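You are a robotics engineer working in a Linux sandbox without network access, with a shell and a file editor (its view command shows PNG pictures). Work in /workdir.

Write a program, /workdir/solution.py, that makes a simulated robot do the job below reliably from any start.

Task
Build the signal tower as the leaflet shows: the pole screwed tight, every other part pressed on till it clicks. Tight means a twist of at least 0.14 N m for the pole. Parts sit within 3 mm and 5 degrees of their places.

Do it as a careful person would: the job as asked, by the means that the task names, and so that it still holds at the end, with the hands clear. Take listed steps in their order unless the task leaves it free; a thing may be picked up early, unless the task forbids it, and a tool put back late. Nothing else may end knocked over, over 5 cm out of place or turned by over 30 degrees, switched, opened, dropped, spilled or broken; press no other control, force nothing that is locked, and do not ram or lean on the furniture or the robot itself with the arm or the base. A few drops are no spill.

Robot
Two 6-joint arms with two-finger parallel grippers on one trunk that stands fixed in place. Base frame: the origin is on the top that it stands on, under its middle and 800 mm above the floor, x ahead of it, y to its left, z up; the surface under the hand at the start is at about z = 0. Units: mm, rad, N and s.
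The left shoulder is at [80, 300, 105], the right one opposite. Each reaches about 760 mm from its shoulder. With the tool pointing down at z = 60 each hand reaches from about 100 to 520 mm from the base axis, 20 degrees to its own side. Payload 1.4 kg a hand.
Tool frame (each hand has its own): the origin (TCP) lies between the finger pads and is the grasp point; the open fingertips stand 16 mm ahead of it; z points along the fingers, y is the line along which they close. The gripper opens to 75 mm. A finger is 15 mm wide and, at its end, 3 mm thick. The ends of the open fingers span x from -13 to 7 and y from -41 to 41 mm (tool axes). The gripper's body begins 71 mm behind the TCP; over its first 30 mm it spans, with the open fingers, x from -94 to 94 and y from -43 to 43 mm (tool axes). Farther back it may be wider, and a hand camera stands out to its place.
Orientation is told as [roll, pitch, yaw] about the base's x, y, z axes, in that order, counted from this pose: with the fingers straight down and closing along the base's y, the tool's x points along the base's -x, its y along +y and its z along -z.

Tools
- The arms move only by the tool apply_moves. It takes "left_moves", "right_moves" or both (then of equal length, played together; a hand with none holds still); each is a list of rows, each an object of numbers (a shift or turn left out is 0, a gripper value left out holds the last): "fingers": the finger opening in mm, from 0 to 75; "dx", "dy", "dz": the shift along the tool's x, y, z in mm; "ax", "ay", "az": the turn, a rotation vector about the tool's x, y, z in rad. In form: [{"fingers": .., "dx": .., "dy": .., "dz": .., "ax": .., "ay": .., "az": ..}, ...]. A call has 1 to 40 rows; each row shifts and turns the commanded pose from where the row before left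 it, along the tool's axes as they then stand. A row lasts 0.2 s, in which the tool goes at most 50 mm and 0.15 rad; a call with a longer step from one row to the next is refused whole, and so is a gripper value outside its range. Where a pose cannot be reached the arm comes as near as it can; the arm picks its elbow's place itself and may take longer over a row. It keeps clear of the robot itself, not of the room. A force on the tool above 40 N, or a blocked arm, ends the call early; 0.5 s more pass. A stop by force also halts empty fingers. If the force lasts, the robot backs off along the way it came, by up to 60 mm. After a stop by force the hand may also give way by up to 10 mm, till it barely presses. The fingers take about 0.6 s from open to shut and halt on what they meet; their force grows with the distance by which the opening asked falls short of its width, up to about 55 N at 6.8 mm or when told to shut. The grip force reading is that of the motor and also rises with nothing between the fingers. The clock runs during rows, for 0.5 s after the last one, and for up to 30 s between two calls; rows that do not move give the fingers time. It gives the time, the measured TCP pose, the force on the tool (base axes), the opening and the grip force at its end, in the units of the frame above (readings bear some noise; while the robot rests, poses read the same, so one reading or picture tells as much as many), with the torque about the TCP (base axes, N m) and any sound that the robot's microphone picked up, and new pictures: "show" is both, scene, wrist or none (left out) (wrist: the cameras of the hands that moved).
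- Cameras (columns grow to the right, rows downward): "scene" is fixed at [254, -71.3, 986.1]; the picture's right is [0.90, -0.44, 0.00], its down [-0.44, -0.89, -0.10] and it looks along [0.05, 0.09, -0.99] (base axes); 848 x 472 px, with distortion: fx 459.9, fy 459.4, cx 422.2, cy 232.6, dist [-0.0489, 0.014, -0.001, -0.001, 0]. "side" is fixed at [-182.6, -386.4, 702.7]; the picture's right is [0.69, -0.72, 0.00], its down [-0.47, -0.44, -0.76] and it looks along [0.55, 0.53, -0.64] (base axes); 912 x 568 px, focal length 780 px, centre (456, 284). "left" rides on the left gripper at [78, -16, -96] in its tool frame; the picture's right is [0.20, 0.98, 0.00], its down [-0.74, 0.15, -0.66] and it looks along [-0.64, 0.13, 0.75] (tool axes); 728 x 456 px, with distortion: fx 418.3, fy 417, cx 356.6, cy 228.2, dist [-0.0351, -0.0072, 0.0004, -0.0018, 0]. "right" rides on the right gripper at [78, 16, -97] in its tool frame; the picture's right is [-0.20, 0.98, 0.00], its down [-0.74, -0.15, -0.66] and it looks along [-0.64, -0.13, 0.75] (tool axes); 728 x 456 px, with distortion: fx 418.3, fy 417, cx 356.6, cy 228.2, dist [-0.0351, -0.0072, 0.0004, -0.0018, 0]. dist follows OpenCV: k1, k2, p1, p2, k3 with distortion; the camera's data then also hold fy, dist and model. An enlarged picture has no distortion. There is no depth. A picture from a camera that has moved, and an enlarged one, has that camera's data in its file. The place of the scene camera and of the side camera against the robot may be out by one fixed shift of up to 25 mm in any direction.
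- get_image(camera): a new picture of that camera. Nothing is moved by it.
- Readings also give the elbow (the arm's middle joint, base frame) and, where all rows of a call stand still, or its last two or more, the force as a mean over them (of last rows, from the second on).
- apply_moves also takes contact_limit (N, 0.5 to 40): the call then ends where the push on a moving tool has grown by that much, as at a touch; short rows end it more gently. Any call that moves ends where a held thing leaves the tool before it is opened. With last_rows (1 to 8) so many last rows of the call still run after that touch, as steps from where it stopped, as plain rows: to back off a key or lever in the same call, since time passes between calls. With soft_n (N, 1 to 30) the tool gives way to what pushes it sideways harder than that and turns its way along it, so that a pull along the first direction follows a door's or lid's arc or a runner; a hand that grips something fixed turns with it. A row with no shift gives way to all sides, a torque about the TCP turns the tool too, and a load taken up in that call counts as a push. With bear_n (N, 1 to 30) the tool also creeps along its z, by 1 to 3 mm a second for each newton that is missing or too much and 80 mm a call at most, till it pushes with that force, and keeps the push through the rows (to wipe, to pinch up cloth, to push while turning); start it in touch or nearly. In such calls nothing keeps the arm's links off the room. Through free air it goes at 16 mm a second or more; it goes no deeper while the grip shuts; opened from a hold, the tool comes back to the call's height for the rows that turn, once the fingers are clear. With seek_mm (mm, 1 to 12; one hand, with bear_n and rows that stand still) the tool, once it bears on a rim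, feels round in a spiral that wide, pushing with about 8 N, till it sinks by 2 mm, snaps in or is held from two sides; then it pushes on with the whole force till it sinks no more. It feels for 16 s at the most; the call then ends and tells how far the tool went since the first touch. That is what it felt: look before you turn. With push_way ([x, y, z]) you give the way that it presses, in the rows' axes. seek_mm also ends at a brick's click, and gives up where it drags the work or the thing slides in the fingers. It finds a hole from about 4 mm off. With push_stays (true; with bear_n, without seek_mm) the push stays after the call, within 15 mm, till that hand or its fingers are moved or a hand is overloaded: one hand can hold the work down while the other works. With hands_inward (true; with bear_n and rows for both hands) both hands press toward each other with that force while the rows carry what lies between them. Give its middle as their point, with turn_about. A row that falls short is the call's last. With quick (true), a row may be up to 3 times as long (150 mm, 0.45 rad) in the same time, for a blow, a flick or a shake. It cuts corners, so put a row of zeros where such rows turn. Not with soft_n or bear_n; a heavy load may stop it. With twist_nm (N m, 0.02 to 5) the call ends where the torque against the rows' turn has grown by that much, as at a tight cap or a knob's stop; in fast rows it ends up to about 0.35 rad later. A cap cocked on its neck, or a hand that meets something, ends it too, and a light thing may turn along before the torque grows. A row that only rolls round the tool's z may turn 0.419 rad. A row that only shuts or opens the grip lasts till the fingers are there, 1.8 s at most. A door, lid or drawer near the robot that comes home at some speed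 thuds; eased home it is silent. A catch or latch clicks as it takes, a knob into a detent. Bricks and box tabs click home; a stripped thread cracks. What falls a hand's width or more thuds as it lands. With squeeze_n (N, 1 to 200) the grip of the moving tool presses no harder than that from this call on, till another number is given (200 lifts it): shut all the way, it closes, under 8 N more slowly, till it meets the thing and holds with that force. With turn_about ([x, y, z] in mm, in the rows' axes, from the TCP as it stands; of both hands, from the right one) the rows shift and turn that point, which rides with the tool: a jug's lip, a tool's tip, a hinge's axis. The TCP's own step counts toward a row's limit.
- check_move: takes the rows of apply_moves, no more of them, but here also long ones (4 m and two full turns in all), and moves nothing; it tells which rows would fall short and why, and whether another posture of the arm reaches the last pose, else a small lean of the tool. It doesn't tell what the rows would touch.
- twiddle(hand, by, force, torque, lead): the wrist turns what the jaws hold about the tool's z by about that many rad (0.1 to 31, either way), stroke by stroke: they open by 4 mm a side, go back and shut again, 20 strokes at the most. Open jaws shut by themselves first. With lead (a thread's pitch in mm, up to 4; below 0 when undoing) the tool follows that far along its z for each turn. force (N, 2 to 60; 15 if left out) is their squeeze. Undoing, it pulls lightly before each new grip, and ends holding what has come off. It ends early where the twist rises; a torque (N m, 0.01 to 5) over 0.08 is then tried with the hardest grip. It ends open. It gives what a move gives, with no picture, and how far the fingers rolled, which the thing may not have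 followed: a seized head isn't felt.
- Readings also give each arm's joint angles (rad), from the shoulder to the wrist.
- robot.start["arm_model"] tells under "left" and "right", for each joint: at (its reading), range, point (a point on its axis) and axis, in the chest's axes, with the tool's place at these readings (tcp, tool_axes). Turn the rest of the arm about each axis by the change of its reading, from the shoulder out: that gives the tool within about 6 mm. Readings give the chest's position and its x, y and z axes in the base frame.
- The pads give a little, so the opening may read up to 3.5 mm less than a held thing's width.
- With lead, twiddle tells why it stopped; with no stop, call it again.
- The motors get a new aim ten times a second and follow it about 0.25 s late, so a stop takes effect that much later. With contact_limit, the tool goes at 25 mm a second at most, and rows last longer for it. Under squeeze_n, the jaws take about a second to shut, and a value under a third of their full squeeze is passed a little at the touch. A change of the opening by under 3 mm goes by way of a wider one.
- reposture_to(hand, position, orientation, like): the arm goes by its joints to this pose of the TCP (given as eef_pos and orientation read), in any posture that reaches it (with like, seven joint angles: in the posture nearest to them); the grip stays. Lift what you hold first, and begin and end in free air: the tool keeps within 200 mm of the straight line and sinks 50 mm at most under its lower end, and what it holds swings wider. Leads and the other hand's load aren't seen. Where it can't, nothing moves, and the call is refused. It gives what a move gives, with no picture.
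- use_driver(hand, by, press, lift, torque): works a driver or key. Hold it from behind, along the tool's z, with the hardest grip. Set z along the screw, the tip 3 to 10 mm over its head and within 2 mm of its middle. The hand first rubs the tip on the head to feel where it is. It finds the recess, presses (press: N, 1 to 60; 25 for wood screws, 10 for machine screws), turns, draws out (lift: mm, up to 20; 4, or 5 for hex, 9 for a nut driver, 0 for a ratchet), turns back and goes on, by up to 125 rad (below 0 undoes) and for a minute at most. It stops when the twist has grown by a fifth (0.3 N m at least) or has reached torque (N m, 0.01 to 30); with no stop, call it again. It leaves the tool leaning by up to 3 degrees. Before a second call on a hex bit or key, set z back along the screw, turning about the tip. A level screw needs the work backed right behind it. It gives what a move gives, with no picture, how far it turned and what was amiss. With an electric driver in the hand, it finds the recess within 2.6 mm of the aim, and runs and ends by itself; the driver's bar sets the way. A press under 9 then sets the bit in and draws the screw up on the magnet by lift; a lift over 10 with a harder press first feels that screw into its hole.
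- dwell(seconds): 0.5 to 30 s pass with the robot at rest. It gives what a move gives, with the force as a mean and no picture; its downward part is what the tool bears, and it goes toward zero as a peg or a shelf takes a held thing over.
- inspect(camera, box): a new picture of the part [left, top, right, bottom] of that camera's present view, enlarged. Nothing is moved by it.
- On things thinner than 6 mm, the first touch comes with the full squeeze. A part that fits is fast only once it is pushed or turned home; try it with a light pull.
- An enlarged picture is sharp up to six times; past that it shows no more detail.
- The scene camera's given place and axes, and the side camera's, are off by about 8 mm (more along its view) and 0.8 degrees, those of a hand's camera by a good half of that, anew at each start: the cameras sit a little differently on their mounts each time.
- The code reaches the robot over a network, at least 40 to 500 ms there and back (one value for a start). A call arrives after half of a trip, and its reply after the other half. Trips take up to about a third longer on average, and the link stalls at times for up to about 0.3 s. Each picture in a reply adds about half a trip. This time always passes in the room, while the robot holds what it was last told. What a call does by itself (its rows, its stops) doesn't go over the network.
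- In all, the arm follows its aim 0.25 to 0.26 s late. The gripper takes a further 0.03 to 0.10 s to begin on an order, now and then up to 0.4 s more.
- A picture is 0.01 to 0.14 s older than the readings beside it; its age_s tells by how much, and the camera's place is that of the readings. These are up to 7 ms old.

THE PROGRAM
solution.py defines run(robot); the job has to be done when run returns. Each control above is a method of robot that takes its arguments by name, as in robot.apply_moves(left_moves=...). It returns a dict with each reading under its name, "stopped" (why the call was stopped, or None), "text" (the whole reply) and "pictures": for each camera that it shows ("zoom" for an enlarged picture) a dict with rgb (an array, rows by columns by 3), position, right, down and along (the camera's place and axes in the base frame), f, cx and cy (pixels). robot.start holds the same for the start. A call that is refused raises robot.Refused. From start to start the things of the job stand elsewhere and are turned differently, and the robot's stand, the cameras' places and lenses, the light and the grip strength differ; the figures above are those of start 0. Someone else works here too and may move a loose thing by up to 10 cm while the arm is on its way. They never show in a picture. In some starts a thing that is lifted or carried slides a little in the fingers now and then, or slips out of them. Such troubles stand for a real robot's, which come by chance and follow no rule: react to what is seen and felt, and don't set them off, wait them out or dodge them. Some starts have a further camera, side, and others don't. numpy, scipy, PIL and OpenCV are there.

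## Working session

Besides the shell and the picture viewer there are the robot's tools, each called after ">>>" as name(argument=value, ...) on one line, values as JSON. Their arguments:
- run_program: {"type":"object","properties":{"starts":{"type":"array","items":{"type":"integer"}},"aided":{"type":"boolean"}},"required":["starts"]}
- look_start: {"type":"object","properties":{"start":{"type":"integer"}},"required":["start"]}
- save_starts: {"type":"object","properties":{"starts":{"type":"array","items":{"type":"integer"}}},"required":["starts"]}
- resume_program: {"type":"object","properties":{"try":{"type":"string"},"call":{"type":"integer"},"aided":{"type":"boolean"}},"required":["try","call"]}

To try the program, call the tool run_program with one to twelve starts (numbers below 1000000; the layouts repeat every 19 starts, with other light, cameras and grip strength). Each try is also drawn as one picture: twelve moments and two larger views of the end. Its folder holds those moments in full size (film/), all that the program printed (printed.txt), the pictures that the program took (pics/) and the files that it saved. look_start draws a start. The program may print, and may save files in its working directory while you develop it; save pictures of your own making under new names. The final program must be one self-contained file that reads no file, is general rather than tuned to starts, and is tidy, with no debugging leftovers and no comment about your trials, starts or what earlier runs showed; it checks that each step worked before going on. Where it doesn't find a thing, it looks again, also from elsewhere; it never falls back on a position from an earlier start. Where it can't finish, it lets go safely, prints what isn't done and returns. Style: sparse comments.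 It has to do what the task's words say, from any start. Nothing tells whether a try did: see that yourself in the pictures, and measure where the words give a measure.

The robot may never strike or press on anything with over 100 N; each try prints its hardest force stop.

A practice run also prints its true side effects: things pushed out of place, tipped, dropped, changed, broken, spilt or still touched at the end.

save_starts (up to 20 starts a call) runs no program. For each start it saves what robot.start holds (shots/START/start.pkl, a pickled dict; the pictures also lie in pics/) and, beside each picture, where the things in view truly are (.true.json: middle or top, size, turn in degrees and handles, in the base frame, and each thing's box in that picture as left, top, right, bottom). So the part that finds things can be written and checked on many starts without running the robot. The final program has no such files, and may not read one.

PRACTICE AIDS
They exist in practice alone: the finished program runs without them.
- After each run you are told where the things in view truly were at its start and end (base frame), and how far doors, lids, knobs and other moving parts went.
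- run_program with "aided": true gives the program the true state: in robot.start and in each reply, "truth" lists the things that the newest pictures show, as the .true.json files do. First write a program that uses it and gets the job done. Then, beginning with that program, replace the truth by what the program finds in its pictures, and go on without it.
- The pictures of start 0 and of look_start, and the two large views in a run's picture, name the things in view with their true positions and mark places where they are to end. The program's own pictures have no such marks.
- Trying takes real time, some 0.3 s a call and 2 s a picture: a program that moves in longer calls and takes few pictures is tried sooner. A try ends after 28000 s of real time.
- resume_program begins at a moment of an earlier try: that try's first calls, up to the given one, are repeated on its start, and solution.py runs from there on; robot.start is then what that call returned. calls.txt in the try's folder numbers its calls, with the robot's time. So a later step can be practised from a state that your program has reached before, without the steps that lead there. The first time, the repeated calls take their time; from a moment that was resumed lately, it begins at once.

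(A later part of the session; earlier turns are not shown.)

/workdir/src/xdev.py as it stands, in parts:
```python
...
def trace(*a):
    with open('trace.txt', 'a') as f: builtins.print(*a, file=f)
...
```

>>> run_program(starts=[1,2,3,4,5,6,7,8,9,10], aided=true)

```text
start 1: the program ran to its end; ended at 1369 s after 773 calls; force stops 0; side effects: none; picture: runs/019_start1/film.png
truly, at the start (base frame, mm): tower foot middle [275.0, 13.0, 17.0], turned -90.0 degrees; pole middle [295.0, 275.0, 43.0], turned 170.0 degrees; terminal unit middle [314.0, 136.0, 26.0], turned 63.0 degrees; green plug-in lamp middle [383.0, 152.0, 28.0], turned 176.0 degrees; green lens middle [425.0, -5.0, 24.0], turned 72.0 degrees; yellow plug-in lamp middle [413.0, 277.0, 20.0], turned 87.0 degrees; yellow lens middle [179.0, -87.0, 24.0], turned 79.0 degrees; red plug-in lamp middle [403.0, 226.0, 20.0], turned -99.0 degrees; red lens middle [329.0, -94.0, 30.0], turned 150.0 degrees; top cover middle [233.0, 150.0, 17.0], turned 53.0 degrees; two-stud link middle [415.0, -340.0, 8.0], turned -34.0 degrees; two-stud link middle [442.0, -321.0, 7.0], turned 10.0 degrees; clear spacer middle [340.0, -345.0, 16.0], turned -90.0 degrees; power lead middle [305.0, -300.0, 10.0]; two-stud link middle [433.0, -385.0, 8.0], turned 178.0 degrees; white diode module middle [340.0, -401.0, 25.0], turned -90.0 degrees
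truly, at the end (base frame, mm): tower foot middle [275.0, 13.0, 17.0], turned -90.0 degrees; pole middle [275.0, 13.0, 54.0], turned 120.0 degrees; terminal unit middle [275.0, 13.0, 92.0], turned 60.0 degrees; green plug-in lamp middle [275.0, 13.0, 118.0], turned 138.0 degrees; green lens middle [275.0, 13.0, 130.0], turned 68.0 degrees; yellow plug-in lamp middle [275.0, 13.0, 160.0], turned -42.0 degrees; yellow lens middle [275.0, 13.0, 172.0], turned 98.0 degrees; red plug-in lamp middle [275.0, 13.0, 203.0], turned -134.0 degrees; red lens middle [275.0, 13.0, 214.0], turned 133.0 degrees; top cover middle [387.0, 84.0, 9.0], turned 123.0 degrees; fan switch middle [201.0, 543.0, 24.0], slid to 0.0 (shut 0.0, open 6.0); fan switch module middle [201.0, 540.0, 16.0], turned -90.0 degrees; battery block middle [229.0, 582.0, 16.0], turned -90.0 degrees; speed knob middle [201.0, 484.0, 25.0], turned to -0.0 degrees (shut 0.0, open 180.0); speed control module middle [201.0, 484.0, 10.0], turned -90.0 degrees; three-stud link middle [257.0, 540.0, 16.0], turned -90.0 degrees
truly, parts that move: fan turns from 0 (shut) to 360 (open) degrees: -0 at the start, -0 to -0 on the way, -0 at the end; speed knob turns from 0 (shut) to 180 (open) degrees: -0 at the start, -0 to -0 on the way, -0 at the end; fan switch slides from 0 (shut) to 6 (open) mm: 0 at the start, 0 to 0 on the way, 0 at the end; slide switch slides from 0 (shut) to 6 (open) mm: 0 at the start, 0 to 0 on the way, 0 at the end
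putting on the terminal unit: it doesn't go in
putting on the top cover: it doesn't click
putting on the top cover: it doesn't click
putting on the top cover: it doesn't go in
putting on the top cover: it doesn't go in
putting on the top cover: it doesn't go in
putting on the top cover: it doesn't click
putting on the top cover: it doesn't click
putting on the top cover: it doesn't click
Not done: putting on the top cover

start 2: the program ran to its end; ended at 1177 s after 675 calls; force stops 0; side effects: none; picture: runs/019_start2/film.png
truly, at the start (base frame, mm): tower foot middle [449.0, 74.0, 17.0], turned -95.0 degrees; pole middle [231.0, 327.0, 43.0], turned -45.0 degrees; terminal unit middle [281.0, 208.0, 31.0], turned -176.0 degrees; green plug-in lamp middle [230.0, 230.0, 28.0], turned 39.0 degrees; green lens middle [438.0, -58.0, 31.0], turned -172.0 degrees; yellow plug-in lamp middle [385.0, 297.0, 28.0], turned 68.0 degrees; yellow lens middle [269.0, -113.0, 36.0], turned 23.0 degrees; red plug-in lamp middle [374.0, 204.0, 28.0], turned 43.0 degrees; red lens middle [256.0, 1.0, 24.0], turned 161.0 degrees; top cover middle [329.0, 307.0, 21.0], turned 19.0 degrees; clear spacer middle [390.0, -295.0, 16.0], turned -90.0 degrees; clear spacer middle [390.0, -295.0, 9.0], turned -90.0 degrees; white diode module middle [390.0, -351.0, 25.0], turned -90.0 degrees; resistor module middle [363.0, -323.0, 10.0], turned 0.0 degrees; power lead middle [355.0, -250.0, 10.0]; two-stud link middle [465.0, -290.0, 8.0], turned -34.0 degrees
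truly, at the end (base frame, mm): tower foot middle [449.0, 74.0, 17.0], turned -95.0 degrees; pole middle [449.0, 74.0, 54.0], turned -111.0 degrees; terminal unit middle [449.0, 74.0, 92.0], turned -179.0 degrees; green plug-in lamp middle [449.0, 74.0, 118.0], turned 10.0 degrees; green lens middle [449.0, 74.0, 130.0], turned -161.0 degrees; yellow plug-in lamp middle [449.0, 74.0, 160.0], turned 37.0 degrees; yellow lens middle [449.0, 74.0, 172.0], turned 52.0 degrees; red plug-in lamp middle [449.0, 74.0, 203.0], turned 48.0 degrees; red lens middle [449.0, 74.0, 214.0], turned -168.0 degrees; top cover middle [449.0, 74.0, 241.0], turned 18.0 degrees; fan switch module middle [251.0, 590.0, 16.0], turned -90.0 degrees; speed knob middle [251.0, 534.0, 25.0], turned to -0.0 degrees (shut 0.0, open 180.0); speed control module middle [251.0, 534.0, 10.0], turned -90.0 degrees; battery block middle [279.0, 632.0, 16.0], turned -90.0 degrees; three-stud link middle [307.0, 590.0, 16.0], turned -90.0 degrees; three-stud link middle [279.0, 506.0, 16.0], turned 0.0 degrees
truly, parts that move: speed knob turns from 0 (shut) to 180 (open) degrees: -0 at the start, -0 to -0 on the way, -0 at the end; fan switch slides from 0 (shut) to 6 (open) mm: 0 at the start, 0 to 0 on the way, 0 at the end; fan turns from 0 (shut) to 360 (open) degrees: -0 at the start, -0 to -0 on the way, -0 at the end; slide switch slides from 0 (shut) to 6 (open) mm: 0 at the start, 0 to 0 on the way, 0 at the end
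putting on the terminal unit: it doesn't go in
putting on the terminal unit: it doesn't go in
putting on the terminal unit: it doesn't go in
The tower is built.

start 3: the program ran to its end; ended at 1060 s after 555 calls; force stops 0; side effects: none; picture: runs/019_start3/film.png
truly, at the start (base frame, mm): tower foot middle [249.0, -2.0, 17.0], turned 102.0 degrees; pole middle [429.0, 153.0, 43.0], turned 153.0 degrees; terminal unit middle [298.0, 219.0, 31.0], turned 117.0 degrees; green plug-in lamp middle [239.0, 187.0, 28.0], turned 94.0 degrees; green lens middle [404.0, -90.0, 24.0], turned 127.0 degrees; yellow plug-in lamp middle [402.0, 271.0, 28.0], turned 40.0 degrees; yellow lens middle [429.0, 1.0, 24.0], turned 167.0 degrees; red plug-in lamp middle [281.0, 306.0, 8.0], turned 11.0 degrees; red lens middle [349.0, -221.0, 36.0], turned 20.0 degrees; top cover middle [325.0, 135.0, 21.0], turned 35.0 degrees; two-stud link middle [415.0, -340.0, 8.0], turned -34.0 degrees; two-stud link middle [442.0, -321.0, 7.0], turned 10.0 degrees; clear spacer middle [340.0, -345.0, 16.0], turned -90.0 degrees; clear spacer middle [340.0, -345.0, 9.0], turned -90.0 degrees; power lead middle [305.0, -300.0, 10.0]; two-stud link middle [433.0, -385.0, 8.0], turned 178.0 degrees
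truly, at the end (base frame, mm): tower foot middle [249.0, -2.0, 17.0], turned 102.0 degrees; pole middle [249.0, -2.0, 54.0], turned 109.0 degrees; terminal unit middle [249.0, -2.0, 92.0], turned 76.0 degrees; green plug-in lamp middle [249.0, -2.0, 118.0], turned 75.0 degrees; green lens middle [249.0, -2.0, 130.0], turned 147.0 degrees; yellow plug-in lamp middle [249.0, -2.0, 160.0], turned -21.0 degrees; yellow lens middle [249.0, -2.0, 172.0], turned 180.0 degrees; red plug-in lamp middle [249.0, -2.0, 203.0], turned -169.0 degrees; red lens middle [249.0, -2.0, 214.0], turned 50.0 degrees; top cover middle [249.0, -2.0, 241.0], turned -2.0 degrees; fan switch middle [201.0, 543.0, 24.0], slid to 0.0 (shut 0.0, open 6.0); fan switch module middle [201.0, 540.0, 16.0], turned -90.0 degrees; battery block middle [229.0, 582.0, 16.0], turned -90.0 degrees; speed knob middle [201.0, 484.0, 25.0], turned to -0.0 degrees (shut 0.0, open 180.0); speed control module middle [201.0, 484.0, 10.0], turned -90.0 degrees; three-stud link middle [257.0, 540.0, 16.0], turned -90.0 degrees
truly, parts that move: speed knob turns from 0 (shut) to 180 (open) degrees: -0 at the start, -0 to -0 on the way, -0 at the end; fan switch slides from 0 (shut) to 6 (open) mm: 0 at the start, 0 to 0 on the way, 0 at the end; slide switch slides from 0 (shut) to 6 (open) mm: 0 at the start, 0 to 0 on the way, 0 at the end; fan turns from 0 (shut) to 360 (open) degrees: -0 at the start, -0 to -0 on the way, -0 at the end
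The tower is built.

start 4: the program ran to its end; ended at 976 s after 584 calls; force stops 0; side effects: none; picture: runs/019_start4/film.png
truly, at the start (base frame, mm): tower foot middle [359.0, 126.0, 17.0], turned -92.0 degrees; pole middle [471.0, 196.0, 13.0], turned -178.0 degrees; terminal unit middle [229.0, 377.0, 31.0], turned 115.0 degrees; green plug-in lamp middle [247.0, 232.0, 16.0], turned 79.0 degrees; green lens middle [481.0, 83.0, 24.0], turned -144.0 degrees; yellow plug-in lamp middle [468.0, 321.0, 28.0], turned -54.0 degrees; yellow lens middle [215.0, 74.0, 24.0], turned 25.0 degrees; red plug-in lamp middle [478.0, 375.0, 28.0], turned -166.0 degrees; red lens middle [436.0, 0.0, 30.0], turned -21.0 degrees; top cover middle [270.0, 286.0, 21.0], turned -90.0 degrees; white diode module middle [390.0, -301.0, 25.0], turned -90.0 degrees; two-stud link middle [390.0, -343.0, 16.0], turned -90.0 degrees; clear spacer middle [390.0, -245.0, 16.0], turned -90.0 degrees; resistor module middle [363.0, -273.0, 10.0], turned 0.0 degrees; lamp board middle [360.0, 316.0, 12.0], turned -90.0 degrees; clear spacer middle [390.0, -245.0, 9.0], turned -90.0 degrees
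truly, at the end (base frame, mm): tower foot middle [359.0, 126.0, 17.0], turned -92.0 degrees; pole middle [359.0, 126.0, 54.0], turned 163.0 degrees; terminal unit middle [359.0, 126.0, 92.0], turned 24.0 degrees; green plug-in lamp middle [359.0, 126.0, 118.0], turned 112.0 degrees; green lens middle [359.0, 126.0, 130.0], turned -108.0 degrees; yellow plug-in lamp middle [359.0, 126.0, 160.0], turned -91.0 degrees; yellow lens middle [359.0, 126.0, 172.0], turned 44.0 degrees; red plug-in lamp middle [359.0, 126.0, 203.0], turned 147.0 degrees; red lens middle [359.0, 126.0, 214.0], turned -70.0 degrees; top cover middle [359.0, 126.0, 241.0], turned -76.0 degrees; speed knob middle [251.0, 584.0, 25.0], turned to -0.0 degrees (shut 0.0, open 180.0); fan switch module middle [251.0, 640.0, 16.0], turned -90.0 degrees; speed control module middle [251.0, 584.0, 10.0], turned -90.0 degrees; three-stud link middle [279.0, 556.0, 16.0], turned 0.0 degrees; battery block middle [279.0, 682.0, 16.0], turned -90.0 degrees; reed switch module middle [251.0, 472.0, 16.0], turned -90.0 degrees
truly, parts that move: speed knob turns from 0 (shut) to 180 (open) degrees: -0 at the start, -0 to -0 on the way, -0 at the end; fan switch slides from 0 (shut) to 6 (open) mm: 0 at the start, 0 to 0 on the way, 0 at the end; fan turns from 0 (shut) to 360 (open) degrees: -0 at the start, -0 to -0 on the way, -0 at the end; slide switch slides from 0 (shut) to 6 (open) mm: 0 at the start, 0 to 0 on the way, 0 at the end
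The tower is built.

start 5: the program ran to its end; ended at 956 s after 504 calls; force stops 0; side effects: none; picture: runs/019_start5/film.png
truly, at the start (base frame, mm): tower foot middle [224.0, 77.0, 17.0], turned -5.0 degrees; pole middle [483.0, 278.0, 43.0], turned 86.0 degrees; terminal unit middle [387.0, 299.0, 31.0], turned 145.0 degrees; green plug-in lamp middle [344.0, 395.0, 16.0], turned 8.0 degrees; green lens middle [173.0, -129.0, 25.0], turned -92.0 degrees; yellow plug-in lamp middle [384.0, 362.0, 28.0], turned -130.0 degrees; yellow lens middle [278.0, -44.0, 36.0], turned 102.0 degrees; red plug-in lamp middle [460.0, 345.0, 28.0], turned -20.0 degrees; red lens middle [466.0, 31.0, 24.0], turned -101.0 degrees; top cover middle [208.0, 284.0, 18.0], turned -75.0 degrees; white diode module middle [390.0, -301.0, 25.0], turned -90.0 degrees; two-stud link middle [390.0, -343.0, 16.0], turned -90.0 degrees; clear spacer middle [390.0, -245.0, 16.0], turned -90.0 degrees; resistor module middle [363.0, -273.0, 10.0], turned 0.0 degrees; lamp board middle [355.0, 314.0, 12.0], turned -89.0 degrees; clear spacer middle [390.0, -245.0, 9.0], turned -90.0 degrees
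truly, at the end (base frame, mm): tower foot middle [224.0, 77.0, 17.0], turned -5.0 degrees; pole middle [224.0, 77.0, 54.0], turned 34.0 degrees; terminal unit middle [224.0, 77.0, 92.0], turned 82.0 degrees; green plug-in lamp middle [224.0, 77.0, 118.0], turned -124.0 degrees; green lens middle [173.0, -129.0, 25.0], turned -92.0 degrees; yellow plug-in lamp middle [384.0, 362.0, 28.0], turned -130.0 degrees; yellow lens middle [278.0, -44.0, 36.0], turned 102.0 degrees; red plug-in lamp middle [460.0, 345.0, 28.0], turned -20.0 degrees; red lens middle [466.0, 31.0, 24.0], turned -101.0 degrees; top cover middle [208.0, 284.0, 18.0], turned -75.0 degrees; speed knob middle [251.0, 584.0, 25.0], turned to -0.0 degrees (shut 0.0, open 180.0); fan switch middle [251.0, 643.0, 24.0], slid to 0.0 (shut 0.0, open 6.0); fan switch module middle [251.0, 640.0, 16.0], turned -90.0 degrees; speed control module middle [251.0, 584.0, 10.0], turned -90.0 degrees; three-stud link middle [279.0, 556.0, 16.0], turned 0.0 degrees; battery block middle [279.0, 682.0, 16.0], turned -90.0 degrees
truly, parts that move: fan turns from 0 (shut) to 360 (open) degrees: -0 at the start, -0 to -0 on the way, -0 at the end; speed knob turns from 0 (shut) to 180 (open) degrees: -0 at the start, -0 to -0 on the way, -0 at the end; fan switch slides from 0 (shut) to 6 (open) mm: 0 at the start, 0 to 0 on the way, 0 at the end; slide switch slides from 0 (shut) to 6 (open) mm: 0 at the start, 0 to 0 on the way, 0 at the end
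putting on the terminal unit: it doesn't go in
putting on the green lens: it is no longer there
putting on the green lens: it is no longer there
putting on the green lens: it is no longer there
putting on the green lens: it is not in sight
putting on the green lens: it is not in sight
putting on the green lens: it is no longer there
putting on the green lens: it is not in sight
putting on the green lens: it is not in sight
Not done: putting on the green lens, putting on the yellow lamp, putting on the yellow lens, putting on the red lamp, putting on the red lens, putting on the top cover

start 6: the program ran to its end; ended at 1157 s after 583 calls; force stops 0; side effects: none; picture: runs/019_start6/film.png
truly, at the start (base frame, mm): tower foot middle [236.0, -18.0, 17.0], turned -108.0 degrees; pole middle [403.0, 172.0, 43.0], turned 118.0 degrees; terminal unit middle [278.0, 161.0, 31.0], turned 77.0 degrees; green plug-in lamp middle [257.0, 317.0, 10.0], turned -179.0 degrees; green lens middle [425.0, -93.0, 24.0], turned -168.0 degrees; yellow plug-in lamp middle [286.0, 226.0, 28.0], turned -78.0 degrees; yellow lens middle [402.0, 49.0, 24.0], turned -148.0 degrees; red plug-in lamp middle [183.0, 146.0, 16.0], turned 107.0 degrees; red lens middle [297.0, -190.0, 36.0], turned -92.0 degrees; top cover middle [193.0, 195.0, 21.0], turned -90.0 degrees; two-stud link middle [415.0, -340.0, 8.0], turned -34.0 degrees; two-stud link middle [442.0, -321.0, 7.0], turned 10.0 degrees; clear spacer middle [340.0, -345.0, 16.0], turned -90.0 degrees; clear spacer middle [340.0, -345.0, 9.0], turned -90.0 degrees; power lead middle [305.0, -300.0, 10.0]; two-stud link middle [433.0, -385.0, 8.0], turned 178.0 degrees
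truly, at the end (base frame, mm): tower foot middle [236.0, -18.0, 17.0], turned -108.0 degrees; pole middle [236.0, -18.0, 54.0], turned 76.0 degrees; terminal unit middle [236.0, -18.0, 92.0], turned 50.0 degrees; green plug-in lamp middle [236.0, -18.0, 118.0], turned -37.0 degrees; green lens middle [236.0, -18.0, 130.0], turned -148.0 degrees; yellow plug-in lamp middle [236.0, -18.0, 160.0], turned -95.0 degrees; yellow lens middle [236.0, -18.0, 172.0], turned -167.0 degrees; red plug-in lamp middle [236.0, -18.0, 203.0], turned 73.0 degrees; red lens middle [236.0, -18.0, 214.0], turned -67.0 degrees; top cover middle [236.0, -18.0, 241.0], turned -103.0 degrees; fan switch module middle [201.0, 540.0, 16.0], turned -90.0 degrees; battery block middle [229.0, 582.0, 16.0], turned -90.0 degrees; speed knob middle [201.0, 484.0, 25.0], turned to 0.0 degrees (shut 0.0, open 180.0); fuse module middle [172.0, -429.0, 9.0], turned -90.0 degrees; buzzer module middle [228.0, -457.0, 9.0], turned -180.0 degrees; speed control module middle [201.0, 484.0, 10.0], turned -90.0 degrees
truly, parts that move: fan turns from 0 (shut) to 360 (open) degrees: -0 at the start, -0 to -0 on the way, -0 at the end; speed knob turns from 0 (shut) to 180 (open) degrees: 0 at the start, 0 to 0 on the way, 0 at the end; slide switch slides from 0 (shut) to 6 (open) mm: 0 at the start, 0 to 0 on the way, 0 at the end; fan switch slides from 0 (shut) to 6 (open) mm: 0 at the start, 0 to 0 on the way, 0 at the end
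putting on the terminal unit: it doesn't go in
The tower is built.

start 7: the program ran to its end; ended at 1226 s after 634 calls; force stops 0; side effects: none; picture: runs/019_start7/film.png
truly, at the start (base frame, mm): tower foot middle [290.0, 73.0, 17.0], turned -101.0 degrees; pole middle [478.0, 306.0, 43.0], turned -120.0 degrees; terminal unit middle [484.0, 178.0, 26.0], turned 114.0 degrees; green plug-in lamp middle [397.0, 183.0, 16.0], turned -91.0 degrees; green lens middle [284.0, -39.0, 24.0], turned -4.0 degrees; yellow plug-in lamp middle [351.0, 310.0, 28.0], turned 124.0 degrees; yellow lens middle [214.0, -52.0, 30.0], turned 101.0 degrees; red plug-in lamp middle [321.0, 234.0, 28.0], turned 56.0 degrees; red lens middle [374.0, -197.0, 36.0], turned -74.0 degrees; top cover middle [213.0, 214.0, 17.0], turned -41.0 degrees; clear spacer middle [390.0, -295.0, 16.0], turned -90.0 degrees; clear spacer middle [390.0, -295.0, 9.0], turned -90.0 degrees; white diode module middle [390.0, -351.0, 25.0], turned -90.0 degrees; resistor module middle [363.0, -323.0, 10.0], turned 0.0 degrees; lamp board middle [360.0, 266.0, 12.0], turned -90.0 degrees; power lead middle [355.0, -250.0, 10.0]
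truly, at the end (base frame, mm): tower foot middle [290.0, 73.0, 17.0], turned -101.0 degrees; pole middle [290.0, 73.0, 54.0], turned -170.0 degrees; terminal unit middle [290.0, 73.0, 92.0], turned 113.0 degrees; green plug-in lamp middle [290.0, 73.0, 118.0], turned -56.0 degrees; green lens middle [290.0, 73.0, 130.0], turned -25.0 degrees; yellow plug-in lamp middle [290.0, 73.0, 160.0], turned 78.0 degrees; yellow lens middle [290.0, 73.0, 172.0], turned 132.0 degrees; red plug-in lamp middle [290.0, 73.0, 203.0], turned 31.0 degrees; red lens middle [290.0, 73.0, 214.0], turned -61.0 degrees; top cover middle [291.0, 73.0, 242.0], turned -143.0 degrees; fan switch module middle [251.0, 590.0, 16.0], turned -90.0 degrees; speed knob middle [251.0, 534.0, 25.0], turned to -0.0 degrees (shut 0.0, open 180.0); speed control module middle [251.0, 534.0, 10.0], turned -90.0 degrees; battery block middle [279.0, 632.0, 16.0], turned -90.0 degrees; three-stud link middle [279.0, 506.0, 16.0], turned 0.0 degrees; three-stud link middle [307.0, 590.0, 16.0], turned -90.0 degrees
truly, parts that move: speed knob turns from 0 (shut) to 180 (open) degrees: -0 at the start, -0 to -0 on the way, -0 at the end; fan switch slides from 0 (shut) to 6 (open) mm: 0 at the start, 0 to 0 on the way, 0 at the end; fan turns from 0 (shut) to 360 (open) degrees: -0 at the start, -0 to -0 on the way, -0 at the end; slide switch slides from 0 (shut) to 6 (open) mm: 0 at the start, 0 to 0 on the way, 0 at the end
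putting on the top cover: it doesn't click
putting on the top cover: it doesn't click
putting on the top cover: it doesn't click
putting on the top cover: it doesn't click
The tower is built.

start 8: the program ran to its end; ended at 917 s after 512 calls; force stops 0; side effects: none; picture: runs/019_start8/film.png
truly, at the start (base frame, mm): tower foot middle [240.0, 44.0, 17.0], turned -40.0 degrees; pole middle [316.0, 296.0, 43.0], turned 30.0 degrees; terminal unit middle [233.0, 328.0, 28.0], turned 75.0 degrees; green plug-in lamp middle [407.0, 188.0, 28.0], turned -106.0 degrees; green lens middle [407.0, 48.0, 24.0], turned -136.0 degrees; yellow plug-in lamp middle [488.0, 215.0, 28.0], turned 119.0 degrees; yellow lens middle [358.0, -94.0, 36.0], turned -78.0 degrees; red plug-in lamp middle [511.0, 299.0, 16.0], turned -24.0 degrees; red lens middle [343.0, -191.0, 36.0], turned -76.0 degrees; top cover middle [386.0, 264.0, 21.0], turned 121.0 degrees; clear spacer middle [390.0, -295.0, 16.0], turned -90.0 degrees; clear spacer middle [390.0, -295.0, 9.0], turned -90.0 degrees; white diode module middle [390.0, -351.0, 25.0], turned -90.0 degrees; lamp board middle [362.0, 252.0, 12.0], turned -88.0 degrees; resistor module middle [363.0, -323.0, 10.0], turned 0.0 degrees; power lead middle [355.0, -250.0, 10.0]
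truly, at the end (base frame, mm): tower foot middle [240.0, 44.0, 17.0], turned -40.0 degrees; pole middle [240.0, 44.0, 54.0], turned -25.0 degrees; terminal unit middle [431.0, 131.0, 19.0], turned -59.0 degrees; green plug-in lamp middle [407.0, 188.0, 28.0], turned -106.0 degrees; green lens middle [407.0, 48.0, 24.0], turned -136.0 degrees; yellow plug-in lamp middle [488.0, 215.0, 28.0], turned 119.0 degrees; yellow lens middle [358.0, -94.0, 36.0], turned -78.0 degrees; red plug-in lamp middle [511.0, 299.0, 16.0], turned -24.0 degrees; red lens middle [343.0, -191.0, 36.0], turned -76.0 degrees; top cover middle [386.0, 264.0, 21.0], turned 121.0 degrees; fan switch module middle [251.0, 590.0, 16.0], turned -90.0 degrees; speed knob middle [251.0, 534.0, 25.0], turned to -0.0 degrees (shut 0.0, open 180.0); speed control module middle [251.0, 534.0, 10.0], turned -90.0 degrees; battery block middle [279.0, 632.0, 16.0], turned -90.0 degrees; three-stud link middle [279.0, 506.0, 16.0], turned 0.0 degrees; three-stud link middle [307.0, 590.0, 16.0], turned -90.0 degrees
truly, parts that move: fan turns from 0 (shut) to 360 (open) degrees: -0 at the start, -0 to -0 on the way, -0 at the end; speed knob turns from 0 (shut) to 180 (open) degrees: -0 at the start, -0 to -0 on the way, -0 at the end; fan switch slides from 0 (shut) to 6 (open) mm: 0 at the start, 0 to 0 on the way, 0 at the end
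putting on the terminal unit: it doesn't go in
putting on the terminal unit: it doesn't go in
putting on the terminal unit: it doesn't go in
putting on the terminal unit: it doesn't go in
putting on the terminal unit: it doesn't go in
putting on the terminal unit: it doesn't go in
putting on the terminal unit: it doesn't go in
putting on the terminal unit: it doesn't go in
Not done: putting on the terminal unit, putting on the green lamp, putting on the green lens, putting on the yellow lamp, putting on the yellow lens, putting on the red lamp, putting on the red lens, putting on the top cover

start 9: the program ran to its end; ended at 928 s after 317 calls; force stops 0; side effects: none; picture: runs/019_start9/film.png
truly, at the start (base frame, mm): tower foot middle [273.0, 16.0, 17.0], turned -138.0 degrees; pole middle [171.0, 171.0, 13.0], turned -94.0 degrees; terminal unit middle [373.0, 166.0, 31.0], turned 57.0 degrees; green plug-in lamp middle [545.0, 256.0, 8.0], turned 70.0 degrees; green lens middle [477.0, -229.0, 36.0], turned -17.0 degrees; yellow plug-in lamp middle [453.0, 318.0, 9.0], turned -171.0 degrees; yellow lens middle [186.0, -122.0, 25.0], turned -124.0 degrees; red plug-in lamp middle [276.0, 135.0, 16.0], turned -113.0 degrees; red lens middle [456.0, -89.0, 30.0], turned -153.0 degrees; top cover middle [267.0, 253.0, 22.0], turned -80.0 degrees; clear spacer middle [390.0, -345.0, 16.0], turned -90.0 degrees; power lead middle [355.0, -300.0, 10.0]; clear spacer middle [390.0, -345.0, 9.0], turned -90.0 degrees; two-stud link middle [465.0, -340.0, 8.0], turned -34.0 degrees; resistor module middle [363.0, -373.0, 10.0], turned 0.0 degrees; lamp board middle [365.0, 212.0, 12.0], turned -94.0 degrees
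truly, at the end (base frame, mm): tower foot middle [273.0, 16.0, 17.0], turned -138.0 degrees; pole middle [171.0, 171.0, 13.0], turned -94.0 degrees; terminal unit middle [373.0, 166.0, 31.0], turned 57.0 degrees; green plug-in lamp middle [545.0, 256.0, 8.0], turned 70.0 degrees; green lens middle [477.0, -229.0, 36.0], turned -17.0 degrees; yellow plug-in lamp middle [453.0, 318.0, 9.0], turned -171.0 degrees; yellow lens middle [186.0, -122.0, 25.0], turned -124.0 degrees; red plug-in lamp middle [276.0, 135.0, 16.0], turned -113.0 degrees; red lens middle [456.0, -89.0, 30.0], turned -153.0 degrees; top cover middle [267.0, 253.0, 22.0], turned -80.0 degrees; fan switch module middle [251.0, 540.0, 16.0], turned -90.0 degrees; battery block middle [279.0, 582.0, 16.0], turned -90.0 degrees; speed knob middle [251.0, 484.0, 25.0], turned to -0.0 degrees (shut 0.0, open 180.0); fuse module middle [222.0, -429.0, 9.0], turned -90.0 degrees; speed control module middle [251.0, 484.0, 10.0], turned -90.0 degrees; buzzer module middle [278.0, -457.0, 9.0], turned -180.0 degrees
truly, parts that move: speed knob turns from 0 (shut) to 180 (open) degrees: -0 at the start, -0 to -0 on the way, -0 at the end; fan switch slides from 0 (shut) to 6 (open) mm: 0 at the start, 0 to 0 on the way, 0 at the end; fan turns from 0 (shut) to 360 (open) degrees: -0 at the start, -0 to -0 on the way, -0 at the end; slide switch slides from 0 (shut) to 6 (open) mm: 0 at the start, 0 to 0 on the way, 0 at the end; meter needle turns from 0 (shut) to 95 (open) degrees: 0 at the start, 0 to 0 on the way, 0 at the end
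putting on the pole: a pose is out of reach
putting on the pole: a pose is out of reach
putting on the pole: it is not in sight
putting on the pole: it is not in sight
putting on the pole: it is not in sight
putting on the pole: it is not in sight
putting on the pole: it is not in sight
putting on the pole: a pose is out of reach
Not done: putting on the pole, screwing the pole tight, putting on the terminal unit, putting on the green lamp, putting on the green lens, putting on the yellow lamp, putting on the yellow lens, putting on the red lamp, putting on the red lens, putting on the top cover

start 10: the program ran to its end; ended at 389 s after 186 calls; force stops 0; side effects: none; picture: runs/019_start10/film.png
truly, at the start (base frame, mm): tower foot middle [385.0, 24.0, 17.0], turned 87.0 degrees; pole middle [176.0, 204.0, 12.0], turned 99.0 degrees; terminal unit middle [372.0, 246.0, 31.0], turned 152.0 degrees; green plug-in lamp middle [470.0, 362.0, 8.0], turned 39.0 degrees; green lens middle [483.0, -182.0, 36.0], turned 64.0 degrees; yellow plug-in lamp middle [467.0, 279.0, 28.0], turned -10.0 degrees; yellow lens middle [222.0, -60.0, 30.0], turned 58.0 degrees; red plug-in lamp middle [475.0, 201.0, 28.0], turned -67.0 degrees; red lens middle [320.0, -189.0, 36.0], turned 40.0 degrees; top cover middle [296.0, 324.0, 21.0], turned -130.0 degrees; clear spacer middle [390.0, -295.0, 16.0], turned -90.0 degrees; clear spacer middle [390.0, -295.0, 9.0], turned -90.0 degrees; white diode module middle [390.0, -351.0, 25.0], turned -90.0 degrees; resistor module middle [363.0, -323.0, 10.0], turned 0.0 degrees; power lead middle [355.0, -250.0, 10.0]; lamp board middle [349.0, 258.0, 12.0], turned -87.0 degrees
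truly, at the end (base frame, mm): tower foot middle [385.0, 24.0, 17.0], turned 87.0 degrees; pole middle [176.0, 204.0, 12.0], turned 99.0 degrees; terminal unit middle [372.0, 246.0, 31.0], turned 152.0 degrees; green plug-in lamp middle [470.0, 362.0, 8.0], turned 39.0 degrees; green lens middle [483.0, -182.0, 36.0], turned 64.0 degrees; yellow plug-in lamp middle [467.0, 279.0, 28.0], turned -10.0 degrees; yellow lens middle [222.0, -60.0, 30.0], turned 58.0 degrees; red plug-in lamp middle [475.0, 201.0, 28.0], turned -67.0 degrees; red lens middle [320.0, -189.0, 36.0], turned 40.0 degrees; top cover middle [296.0, 324.0, 21.0], turned -130.0 degrees; fan switch module middle [251.0, 590.0, 16.0], turned -90.0 degrees; speed knob middle [251.0, 534.0, 25.0], turned to -0.0 degrees (shut 0.0, open 180.0); speed control module middle [251.0, 534.0, 10.0], turned -90.0 degrees; battery block middle [279.0, 632.0, 16.0], turned -90.0 degrees; three-stud link middle [279.0, 506.0, 16.0], turned 0.0 degrees; three-stud link middle [307.0, 590.0, 16.0], turned -90.0 degrees
truly, parts that move: speed knob turns from 0 (shut) to 180 (open) degrees: -0 at the start, -0 to -0 on the way, -0 at the end; fan switch slides from 0 (shut) to 6 (open) mm: 0 at the start, 0 to 0 on the way, 0 at the end
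putting on the pole: a pose is out of reach
putting on the pole: a pose is out of reach
putting on the pole: a pose is out of reach
putting on the pole: a pose is out of reach
putting on the pole: a pose is out of reach
putting on the pole: a pose is out of reach
putting on the pole: a pose is out of reach
putting on the pole: a pose is out of reach
Not done: putting on the pole, screwing the pole tight, putting on the terminal unit, putting on the green lamp, putting on the green lens, putting on the yellow lamp, putting on the yellow lens, putting on the red lamp, putting on the red lens, putting on the top cover
```

```bash
cd /workdir; cat > tr.sh <<'E'
#!/bin/bash
# tr.sh RUN START [from-pattern] [n]
f=$(ls -d runs/$(printf %03d $1)_start$2)/trace.txt
if [ -n "$3" ]; then grep -m1 -n -- "$3" $f | cut -d: -f1 | { read n; sed -n "$((n-${5:-0})),$((n+${4:-40}))p" $f; }; else cat $f; fi | sed -E 's/ +/ /g; s/\[ /[/g; s/ \]/]/g' | cut -c1-${W:-190}
E
chmod +x tr.sh; for s in 1 2 3 4 5 6 7 8 9 10; do echo $s $(grep -h 'calibrated\|END' runs/019_start$s/trace.txt| sed -E 's/ +/ /g; s/array//'); done; ./tr.sh 19 8 'plan terminal' 62
```

```text
1 calibrated 1.8s foot [277.4 9.4 0. ] truth (([275., 13., 17.]), 0) n 13 rms [1.1 1.5 0.7] 0.82 END calls 773 cpu 254 real 1857
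2 calibrated 2.0s foot [447. 74.6 0. ] truth (([449., 74., 17.]), 0) n 14 rms [0.7 0.6 0.5] 0.31 END calls 675 cpu 204 real 1568
3 calibrated 2.0s foot [251. -4.2 0. ] truth (([249., -2., 17.]), 0) n 14 rms [0.9 1.1 0.7] 0.44 END calls 555 cpu 186 real 1354
4 calibrated 1.9s foot [357.3 135.2 0. ] truth (([359., 126., 17.]), 0) n 14 rms [2.3 0.6 0.8] 0.63 END calls 584 cpu 203 real 1361
5 calibrated 1.4s foot [222.8 80.5 0. ] truth (([224., 77., 17.]), 0) n 10 rms [1.3 1.9 2.3] 1.12 END calls 504 cpu 243 real 1382
6 calibrated 2.1s foot [239.8 -25.7 0. ] truth (([236., -18., 17.]), 0) n 13 rms [2.6 1.5 1.3] 1.11 END calls 583 cpu 195 real 1455
7 calibrated 1.9s foot [287.7 73. 0. ] truth (([290., 73., 17.]), 0) n 14 rms [1.1 0.7 0.5] 0.39 END calls 634 cpu 214 real 1579
8 calibrated 2.1s foot [229.1 48.9 0. ] truth (([240., 44., 17.]), 0) n 14 rms [1.2 1.1 0.4] 0.37 END calls 512 cpu 139 real 1253
9 calibrated 1.4s foot [287.7 11.2 0. ] truth (([273., 16., 17.]), 0) n 13 rms [0.8 1.9 0.7] 0.98 END calls 317 cpu 467 real 1496
10 calibrated 1.5s foot [380.5 27.7 0. ] truth (([385., 24., 17.]), 0) n 14 rms [1.1 1. 0.5] 0.31 END calls 186 cpu 157 real 710
 plan terminal unit 0.8s left slant -20.0 [5.8 0. 21.] q [33. -18. 143. 51. -13. 30.] pick [0.] mount [0.] None
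 #251 483s l pick<fetch [210.1 343.7 86.4] lag [-2 -2 5 1 4 3] F [0.6, 0.5, 1.0] Mz -0.02 op 64.1 0.1 
 view 39 refind terminal unit [-0.2 0.2 -0.4] turned 0.1 share 0.96 like 0.83
 #254 487s l pick<fetch [213.4 337.7 54.] lag [1 1 10 -7 3 3] F [-0.4, 1.3, 0.2] Mz -0.01 op 64.1 0.0 
 #255 488s l pick<fetch [213.8 338.7 56.4] lag [5 -1 -10 7 -4 -5] F [0.7, 0.3, 0.0] Mz 0.03 op 64.1 0.1 
 #256 490s l pick<fetch [217. 334.6 28.5] lag [-7 3 4 0 6 6] F [-0.1, 0.2, 0.4] Mz -0.01 op 64.1 0.1 
 #257 492s l pick<fetch [216.7 333.5 31.2] lag [0 -6 -15 5 0 -6] F [-0.8, -0.4, -1.1] Mz 0.02 op 64.1 0.1 
 #258 493s l pick<fetch [218.5 335.3 30.5] lag [6 7 -12 -3 -5 -7] F [-0.9, -1.7, -0.2] Mz 0.02 op 64.1 0.1 
 #259 494s l pick<fetch [218.3 335. 31.] lag [2 -7 -9 14 -2 -5] F [0.7, -0.3, 0.7] Mz 0.01 op 64.1 0.1 
 #260 496s l pick<fetch [218. 334.9 31.5] lag [3 -5 -7 10 -4 -5] F [-0.8, -0.7, -0.4] Mz 0.0 op 48.8 56.4 
 #261 498s l pick<fetch [218. 334.9 31.5] lag [2 -4 -8 11 -3 -3] F [-0.3, -0.3, 0.6] Mz -0.01 op 48.8 56.8 
 #262 500s l pick<fetch [218.7 333. 61.2] lag [11 -8 -14 11 2 -9] F [-0.3, 0.9, -1.4] Mz -0.01 op 48.8 56.5 
 view 40 hold [0.6 -0.9 -0.1] slant -20.2 -> -20.2 y -0.7
 #264 507s l sight_tower<mount [161.4 78.8 125.3] lag [-5 8 -4 -6 9 -6] F [0.8, 0.0, -0.1] Mz 0.02 op 48.8 57.3 
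 view 41 hold [1.9 0.7 0.1] slant -20.2 -> -20.3 y 0.1
 view 42 refind foot [2.1 -4. -0.2] turned 0.0 share 0.80 like 0.93
 #268 512s l mount<add [231.9 46.1 118.8] lag [3 8 -13 -15 -4 -3] F [0.2, -0.4, -0.6] Mz -0.02 op 48.8 57.1 
 #269 514s l mount<add [230.5 46.7 108.7] lag [-3 2 4 -11 7 5] F [-0.5, -0.5, 0.1] Mz 0.03 op 48.8 56.3 
 #270 515s l mount<add [231.8 46.5 108.9] lag [-1 9 -19 -7 5 0] F [-0.5, 1.2, -0.9] Mz 0.0 op 48.8 57.2 
 #271 516s l mount<add [231.3 46. 109.] lag [-3 6 -18 -1 1 3] F [0.0, 0.9, -1.2] Mz 0.02 op 48.8 56.9 
 #272 518s l mount<add [231.8 46.1 109.2] lag [1 6 -19 -1 1 1] F [-0.6, 1.0, -1.2] Mz 0.02 op 48.8 57.1 
 #273 520s l mount<add [230.7 46.4 107.4] lag [5 37 30 -39 -8 1] F [-1.1, 0.6, 11.9] Mz -0.02 op 48.8 56.5 
 #274 521s l press<mount [231. 46.8 107.4] lag [2 42 25 -14 -3 -2] F [-1.3, 0.2, 11.3] Mz 0.01 op 48.8 57.1 
 #275 522s l press<mount [231.5 46.7 107.2] lag [9 47 19 -14 -5 -10] F [-2.6, 2.5, 9.1] Mz 0.04 op 48.8 56.3 
 #276 524s l press<mount [231.6 46.9 107.3] lag [7 37 28 -11 0 -7] F [-1.6, 0.8, 10.3] Mz 0.03 op 48.8 56.6 
 #277 525s l press<mount [230.8 46.5 107.5] lag [2 32 35 -11 -1 -1] F [-0.2, 0.2, 10.0] Mz -0.01 op 48.8 56.2 
 #278 526s l press<mount [230.4 45.8 107.4] lag [-3 37 29 -9 -2 5] F [0.1, 1.5, 7.7] Mz -0.03 op 48.8 57.4 
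 #279 528s l press<mount [230.6 45.6 107.3] lag [-3 47 18 -9 -4 6] F [-1.7, 2.1, 9.2] Mz 0.0 op 48.8 56.6 
 #280 529s l press<mount [231.6 46.1 107.] lag [2 47 19 -17 -5 -3] F [-3.3, 2.4, 9.2] Mz 0.01 op 48.8 56.8 
 #281 530s l press<mount [232.6 46.8 107.] lag [10 47 19 -19 2 -14] F [-1.6, 1.6, 9.0] Mz 0.0 op 48.8 56.8 
 #282 532s l press<mount [232.6 47. 107.4] lag [8 31 34 -10 6 -14] F [-1.6, 0.3, 10.0] Mz 0.05 op 48.8 57.3 
 #283 533s l press<mount [230.8 46.1 107.7] lag [-2 31 34 4 10 -1] F [-0.3, -0.2, 9.6] Mz 0.0 op 48.8 56.9 
 #284 534s l press<mount [229.9 45.2 107.6] lag [-4 39 26 2 -12 6] F [-0.6, 1.6, 9.4] Mz -0.01 op 48.8 57.0 
 #285 535s l press<mount [230.1 44.3 107.2] lag [-1 46 19 -14 -17 7] F [-1.5, 4.1, 9.6] Mz -0.02 op 48.8 56.6 
 #286 537s l press<mount [232.1 45.1 107.1] lag [6 44 22 -30 -15 -4] F [-1.4, 1.9, 9.0] Mz -0.01 op 48.8 56.6 
!!!! putting on the terminal unit: it doesn't go in
 #287 539s l back_off<recover [231.9 46.6 143.9] lag [-3 -6 -22 12 2 2] F [0.1, 0.3, -2.3] Mz 0.0 op 48.8 57.2 
 #288 544s l park<survey [54.9 615.7 217.2] lag [-8 -16 10 -12 9 1] F [-0.4, 1.3, 0.7] Mz 0.02 op 48.8 56.3 
 survey view 43 3s foot [232.2 45.2 0.] leaflet [560. 48. 0.] gain (1.013+0.007j)
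 green lamp 0.78 [398 203] 2 | green lens 0.80 [394 58] 1 | yellow lamp 0.91 [481 232] 2 | yellow lens 0.86 [349 -83] 1 | red lamp 0.84 [498 310] 2 | red lens 0.80 [335 -180] 1 | top cover 0
 #295 559s l sight_tower<mount [163.8 72.8 126.9] lag [2 -4 10 -20 0 -1] F [0.2, 0.1, -0.2] Mz -0.02 op 48.8 56.6 
 view 44 hold [0. -0.1 -0.] slant -20.3 -> -20.5 y -0.1
 view 45 refind foot [0.2 0.6 -0.5] turned 0.1 share 0.80 like 0.92
 #299 565s l mount<add [232.6 47.7 119.5] lag [0 12 -13 -17 -4 -5] F [-1.1, 0.5, -1.7] Mz 0.01 op 48.8 56.5 
 #300 567s l mount<add [231.3 46.5 109.] lag [-1 8 8 -12 0 0] F [0.0, 0.6, 1.3] Mz 0.02 op 48.8 57.2 
 #301 568s l mount<add [233.5 46.4 109.8] lag [0 -5 -13 -9 -2 1] F [-0.5, 1.5, -1.6] Mz 0.01 op 48.8 56.7 
 #302 569s l mount<add [232.5 45.9 110.] lag [-6 -7 -7 -7 7 3] F [-0.5, 0.5, -1.1] Mz -0.02 op 48.8 56.6 
 #303 570s l mount<add [232.4 45.9 109.9] lag [-2 -9 0 -9 1 -4] F [0.5, -1.0, -0.8] Mz -0.02 op 48.8 57.5 
 #304 573s l mount<add [232.4 46.3 107.7] lag [2 30 38 -42 -4 2] F [-1.6, 1.5, 10.4] Mz 0.01 op 48.8 56.9 
 #305 574s l press<mount [232.4 46.5 107.5] lag [-2 37 30 -14 2 0] F [-0.3, 0.5, 11.2] Mz 0.0 op 48.8 57.9 
 #306 575s l press<mount [232.9 46.6 107.4] lag [4 42 24 -14 0 -8] F [-1.6, 0.8, 8.9] Mz 0.03 op 48.8 56.2 
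 #307 576s l press<mount [232.9 46.6 107.5] lag [4 31 35 -14 2 -10] F [-1.6, 0.6, 10.6] Mz 0.02 op 48.8 57.4 
 #308 578s l press<mount [232.2 46.2 107.3] lag [-1 31 33 -4 3 -2] F [-0.3, 1.0, 9.3] Mz 0.0 op 48.8 57.1 
 #309 579s l press<mount [231.7 45.5 107.7] lag [-7 37 29 -4 3 6] F [0.6, 2.1, 8.7] Mz -0.03 op 48.8 56.7 
 #310 580s l press<mount [231.8 45.2 107.4] lag [-6 43 22 -9 0 6] F [-0.4, 2.2, 9.8] Mz -0.09 op 48.8 56.2 
 #311 581s l press<mount [232.5 45.7 107.2] lag [0 45 21 -14 -1 -2] F [-2.0, 3.2, 10.3] Mz 0.02 op 48.8 57.0 
 #312 583s l press<mount [233.9 46.4 107.] lag [6 41 25 -20 7 -11] F [-2.5, 2.3, 10.0] Mz 0.04 op 48.8 57.0 
 #313 584s l press<mount [233.8 46.7 107.2] lag [5 23 43 -14 12 -11] F [-1.7, -0.4, 10.8] Mz 0.01 op 48.8 56.5 
 #314 585s l press<mount [231.6 45.8 107.8] lag [-1 29 36 7 8 -1] F [-0.1, -0.1, 10.2] Mz -0.04 op 48.8 57.2 
 #315 586s l press<mount [230.7 45. 107.6] lag [-4 39 25 8 -12 6] F [-0.5, 2.4, 10.1] Mz -0.03 op 48.8 57.3 
 #316 588s l press<mount [231.2 44.6 107.4] lag [-6 49 16 -7 -10 9] F [-0.9, 2.9, 9.1] Mz -0.02 op 48.8 56.7 
 #317 589s l press<mount [233.2 45.2 107.1] lag [1 43 24 -28 -7 -2] F [-2.6, 2.2, 9.7] Mz 0.03 op 48.8 56.6 
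!!!! putting on the terminal unit: it doesn't go in
```

```bash
cd /workdir; export OMP_NUM_THREADS=1 OPENBLAS_NUM_THREADS=1; python see.py r19_8 40 41 42 44 -c 2; W=150 ./tr.sh 19 8 | grep -A3 calibrated
```

```text
 calibrated 2.1s foot [229.1 48.9 0.] truth (array([240., 44., 17.]), 0) n 14 rms [1.2 1.1 0.4] 0.37
 left [-0.4 0.1 1. 2.1 3.2 -4.1] [2.1 -0.7 2.2] [-0.2 0.3 0.3] 0.992
 right [-0.2 0.1 0.6 1.3 2.7 3.] [2.2 4.7 -5.9] [-0.5 0.2 0.] 0.986
 survey view 30 3s foot [229.1 48.9 0.] leaflet [560. 48. 0.] gain (1+0j)
```

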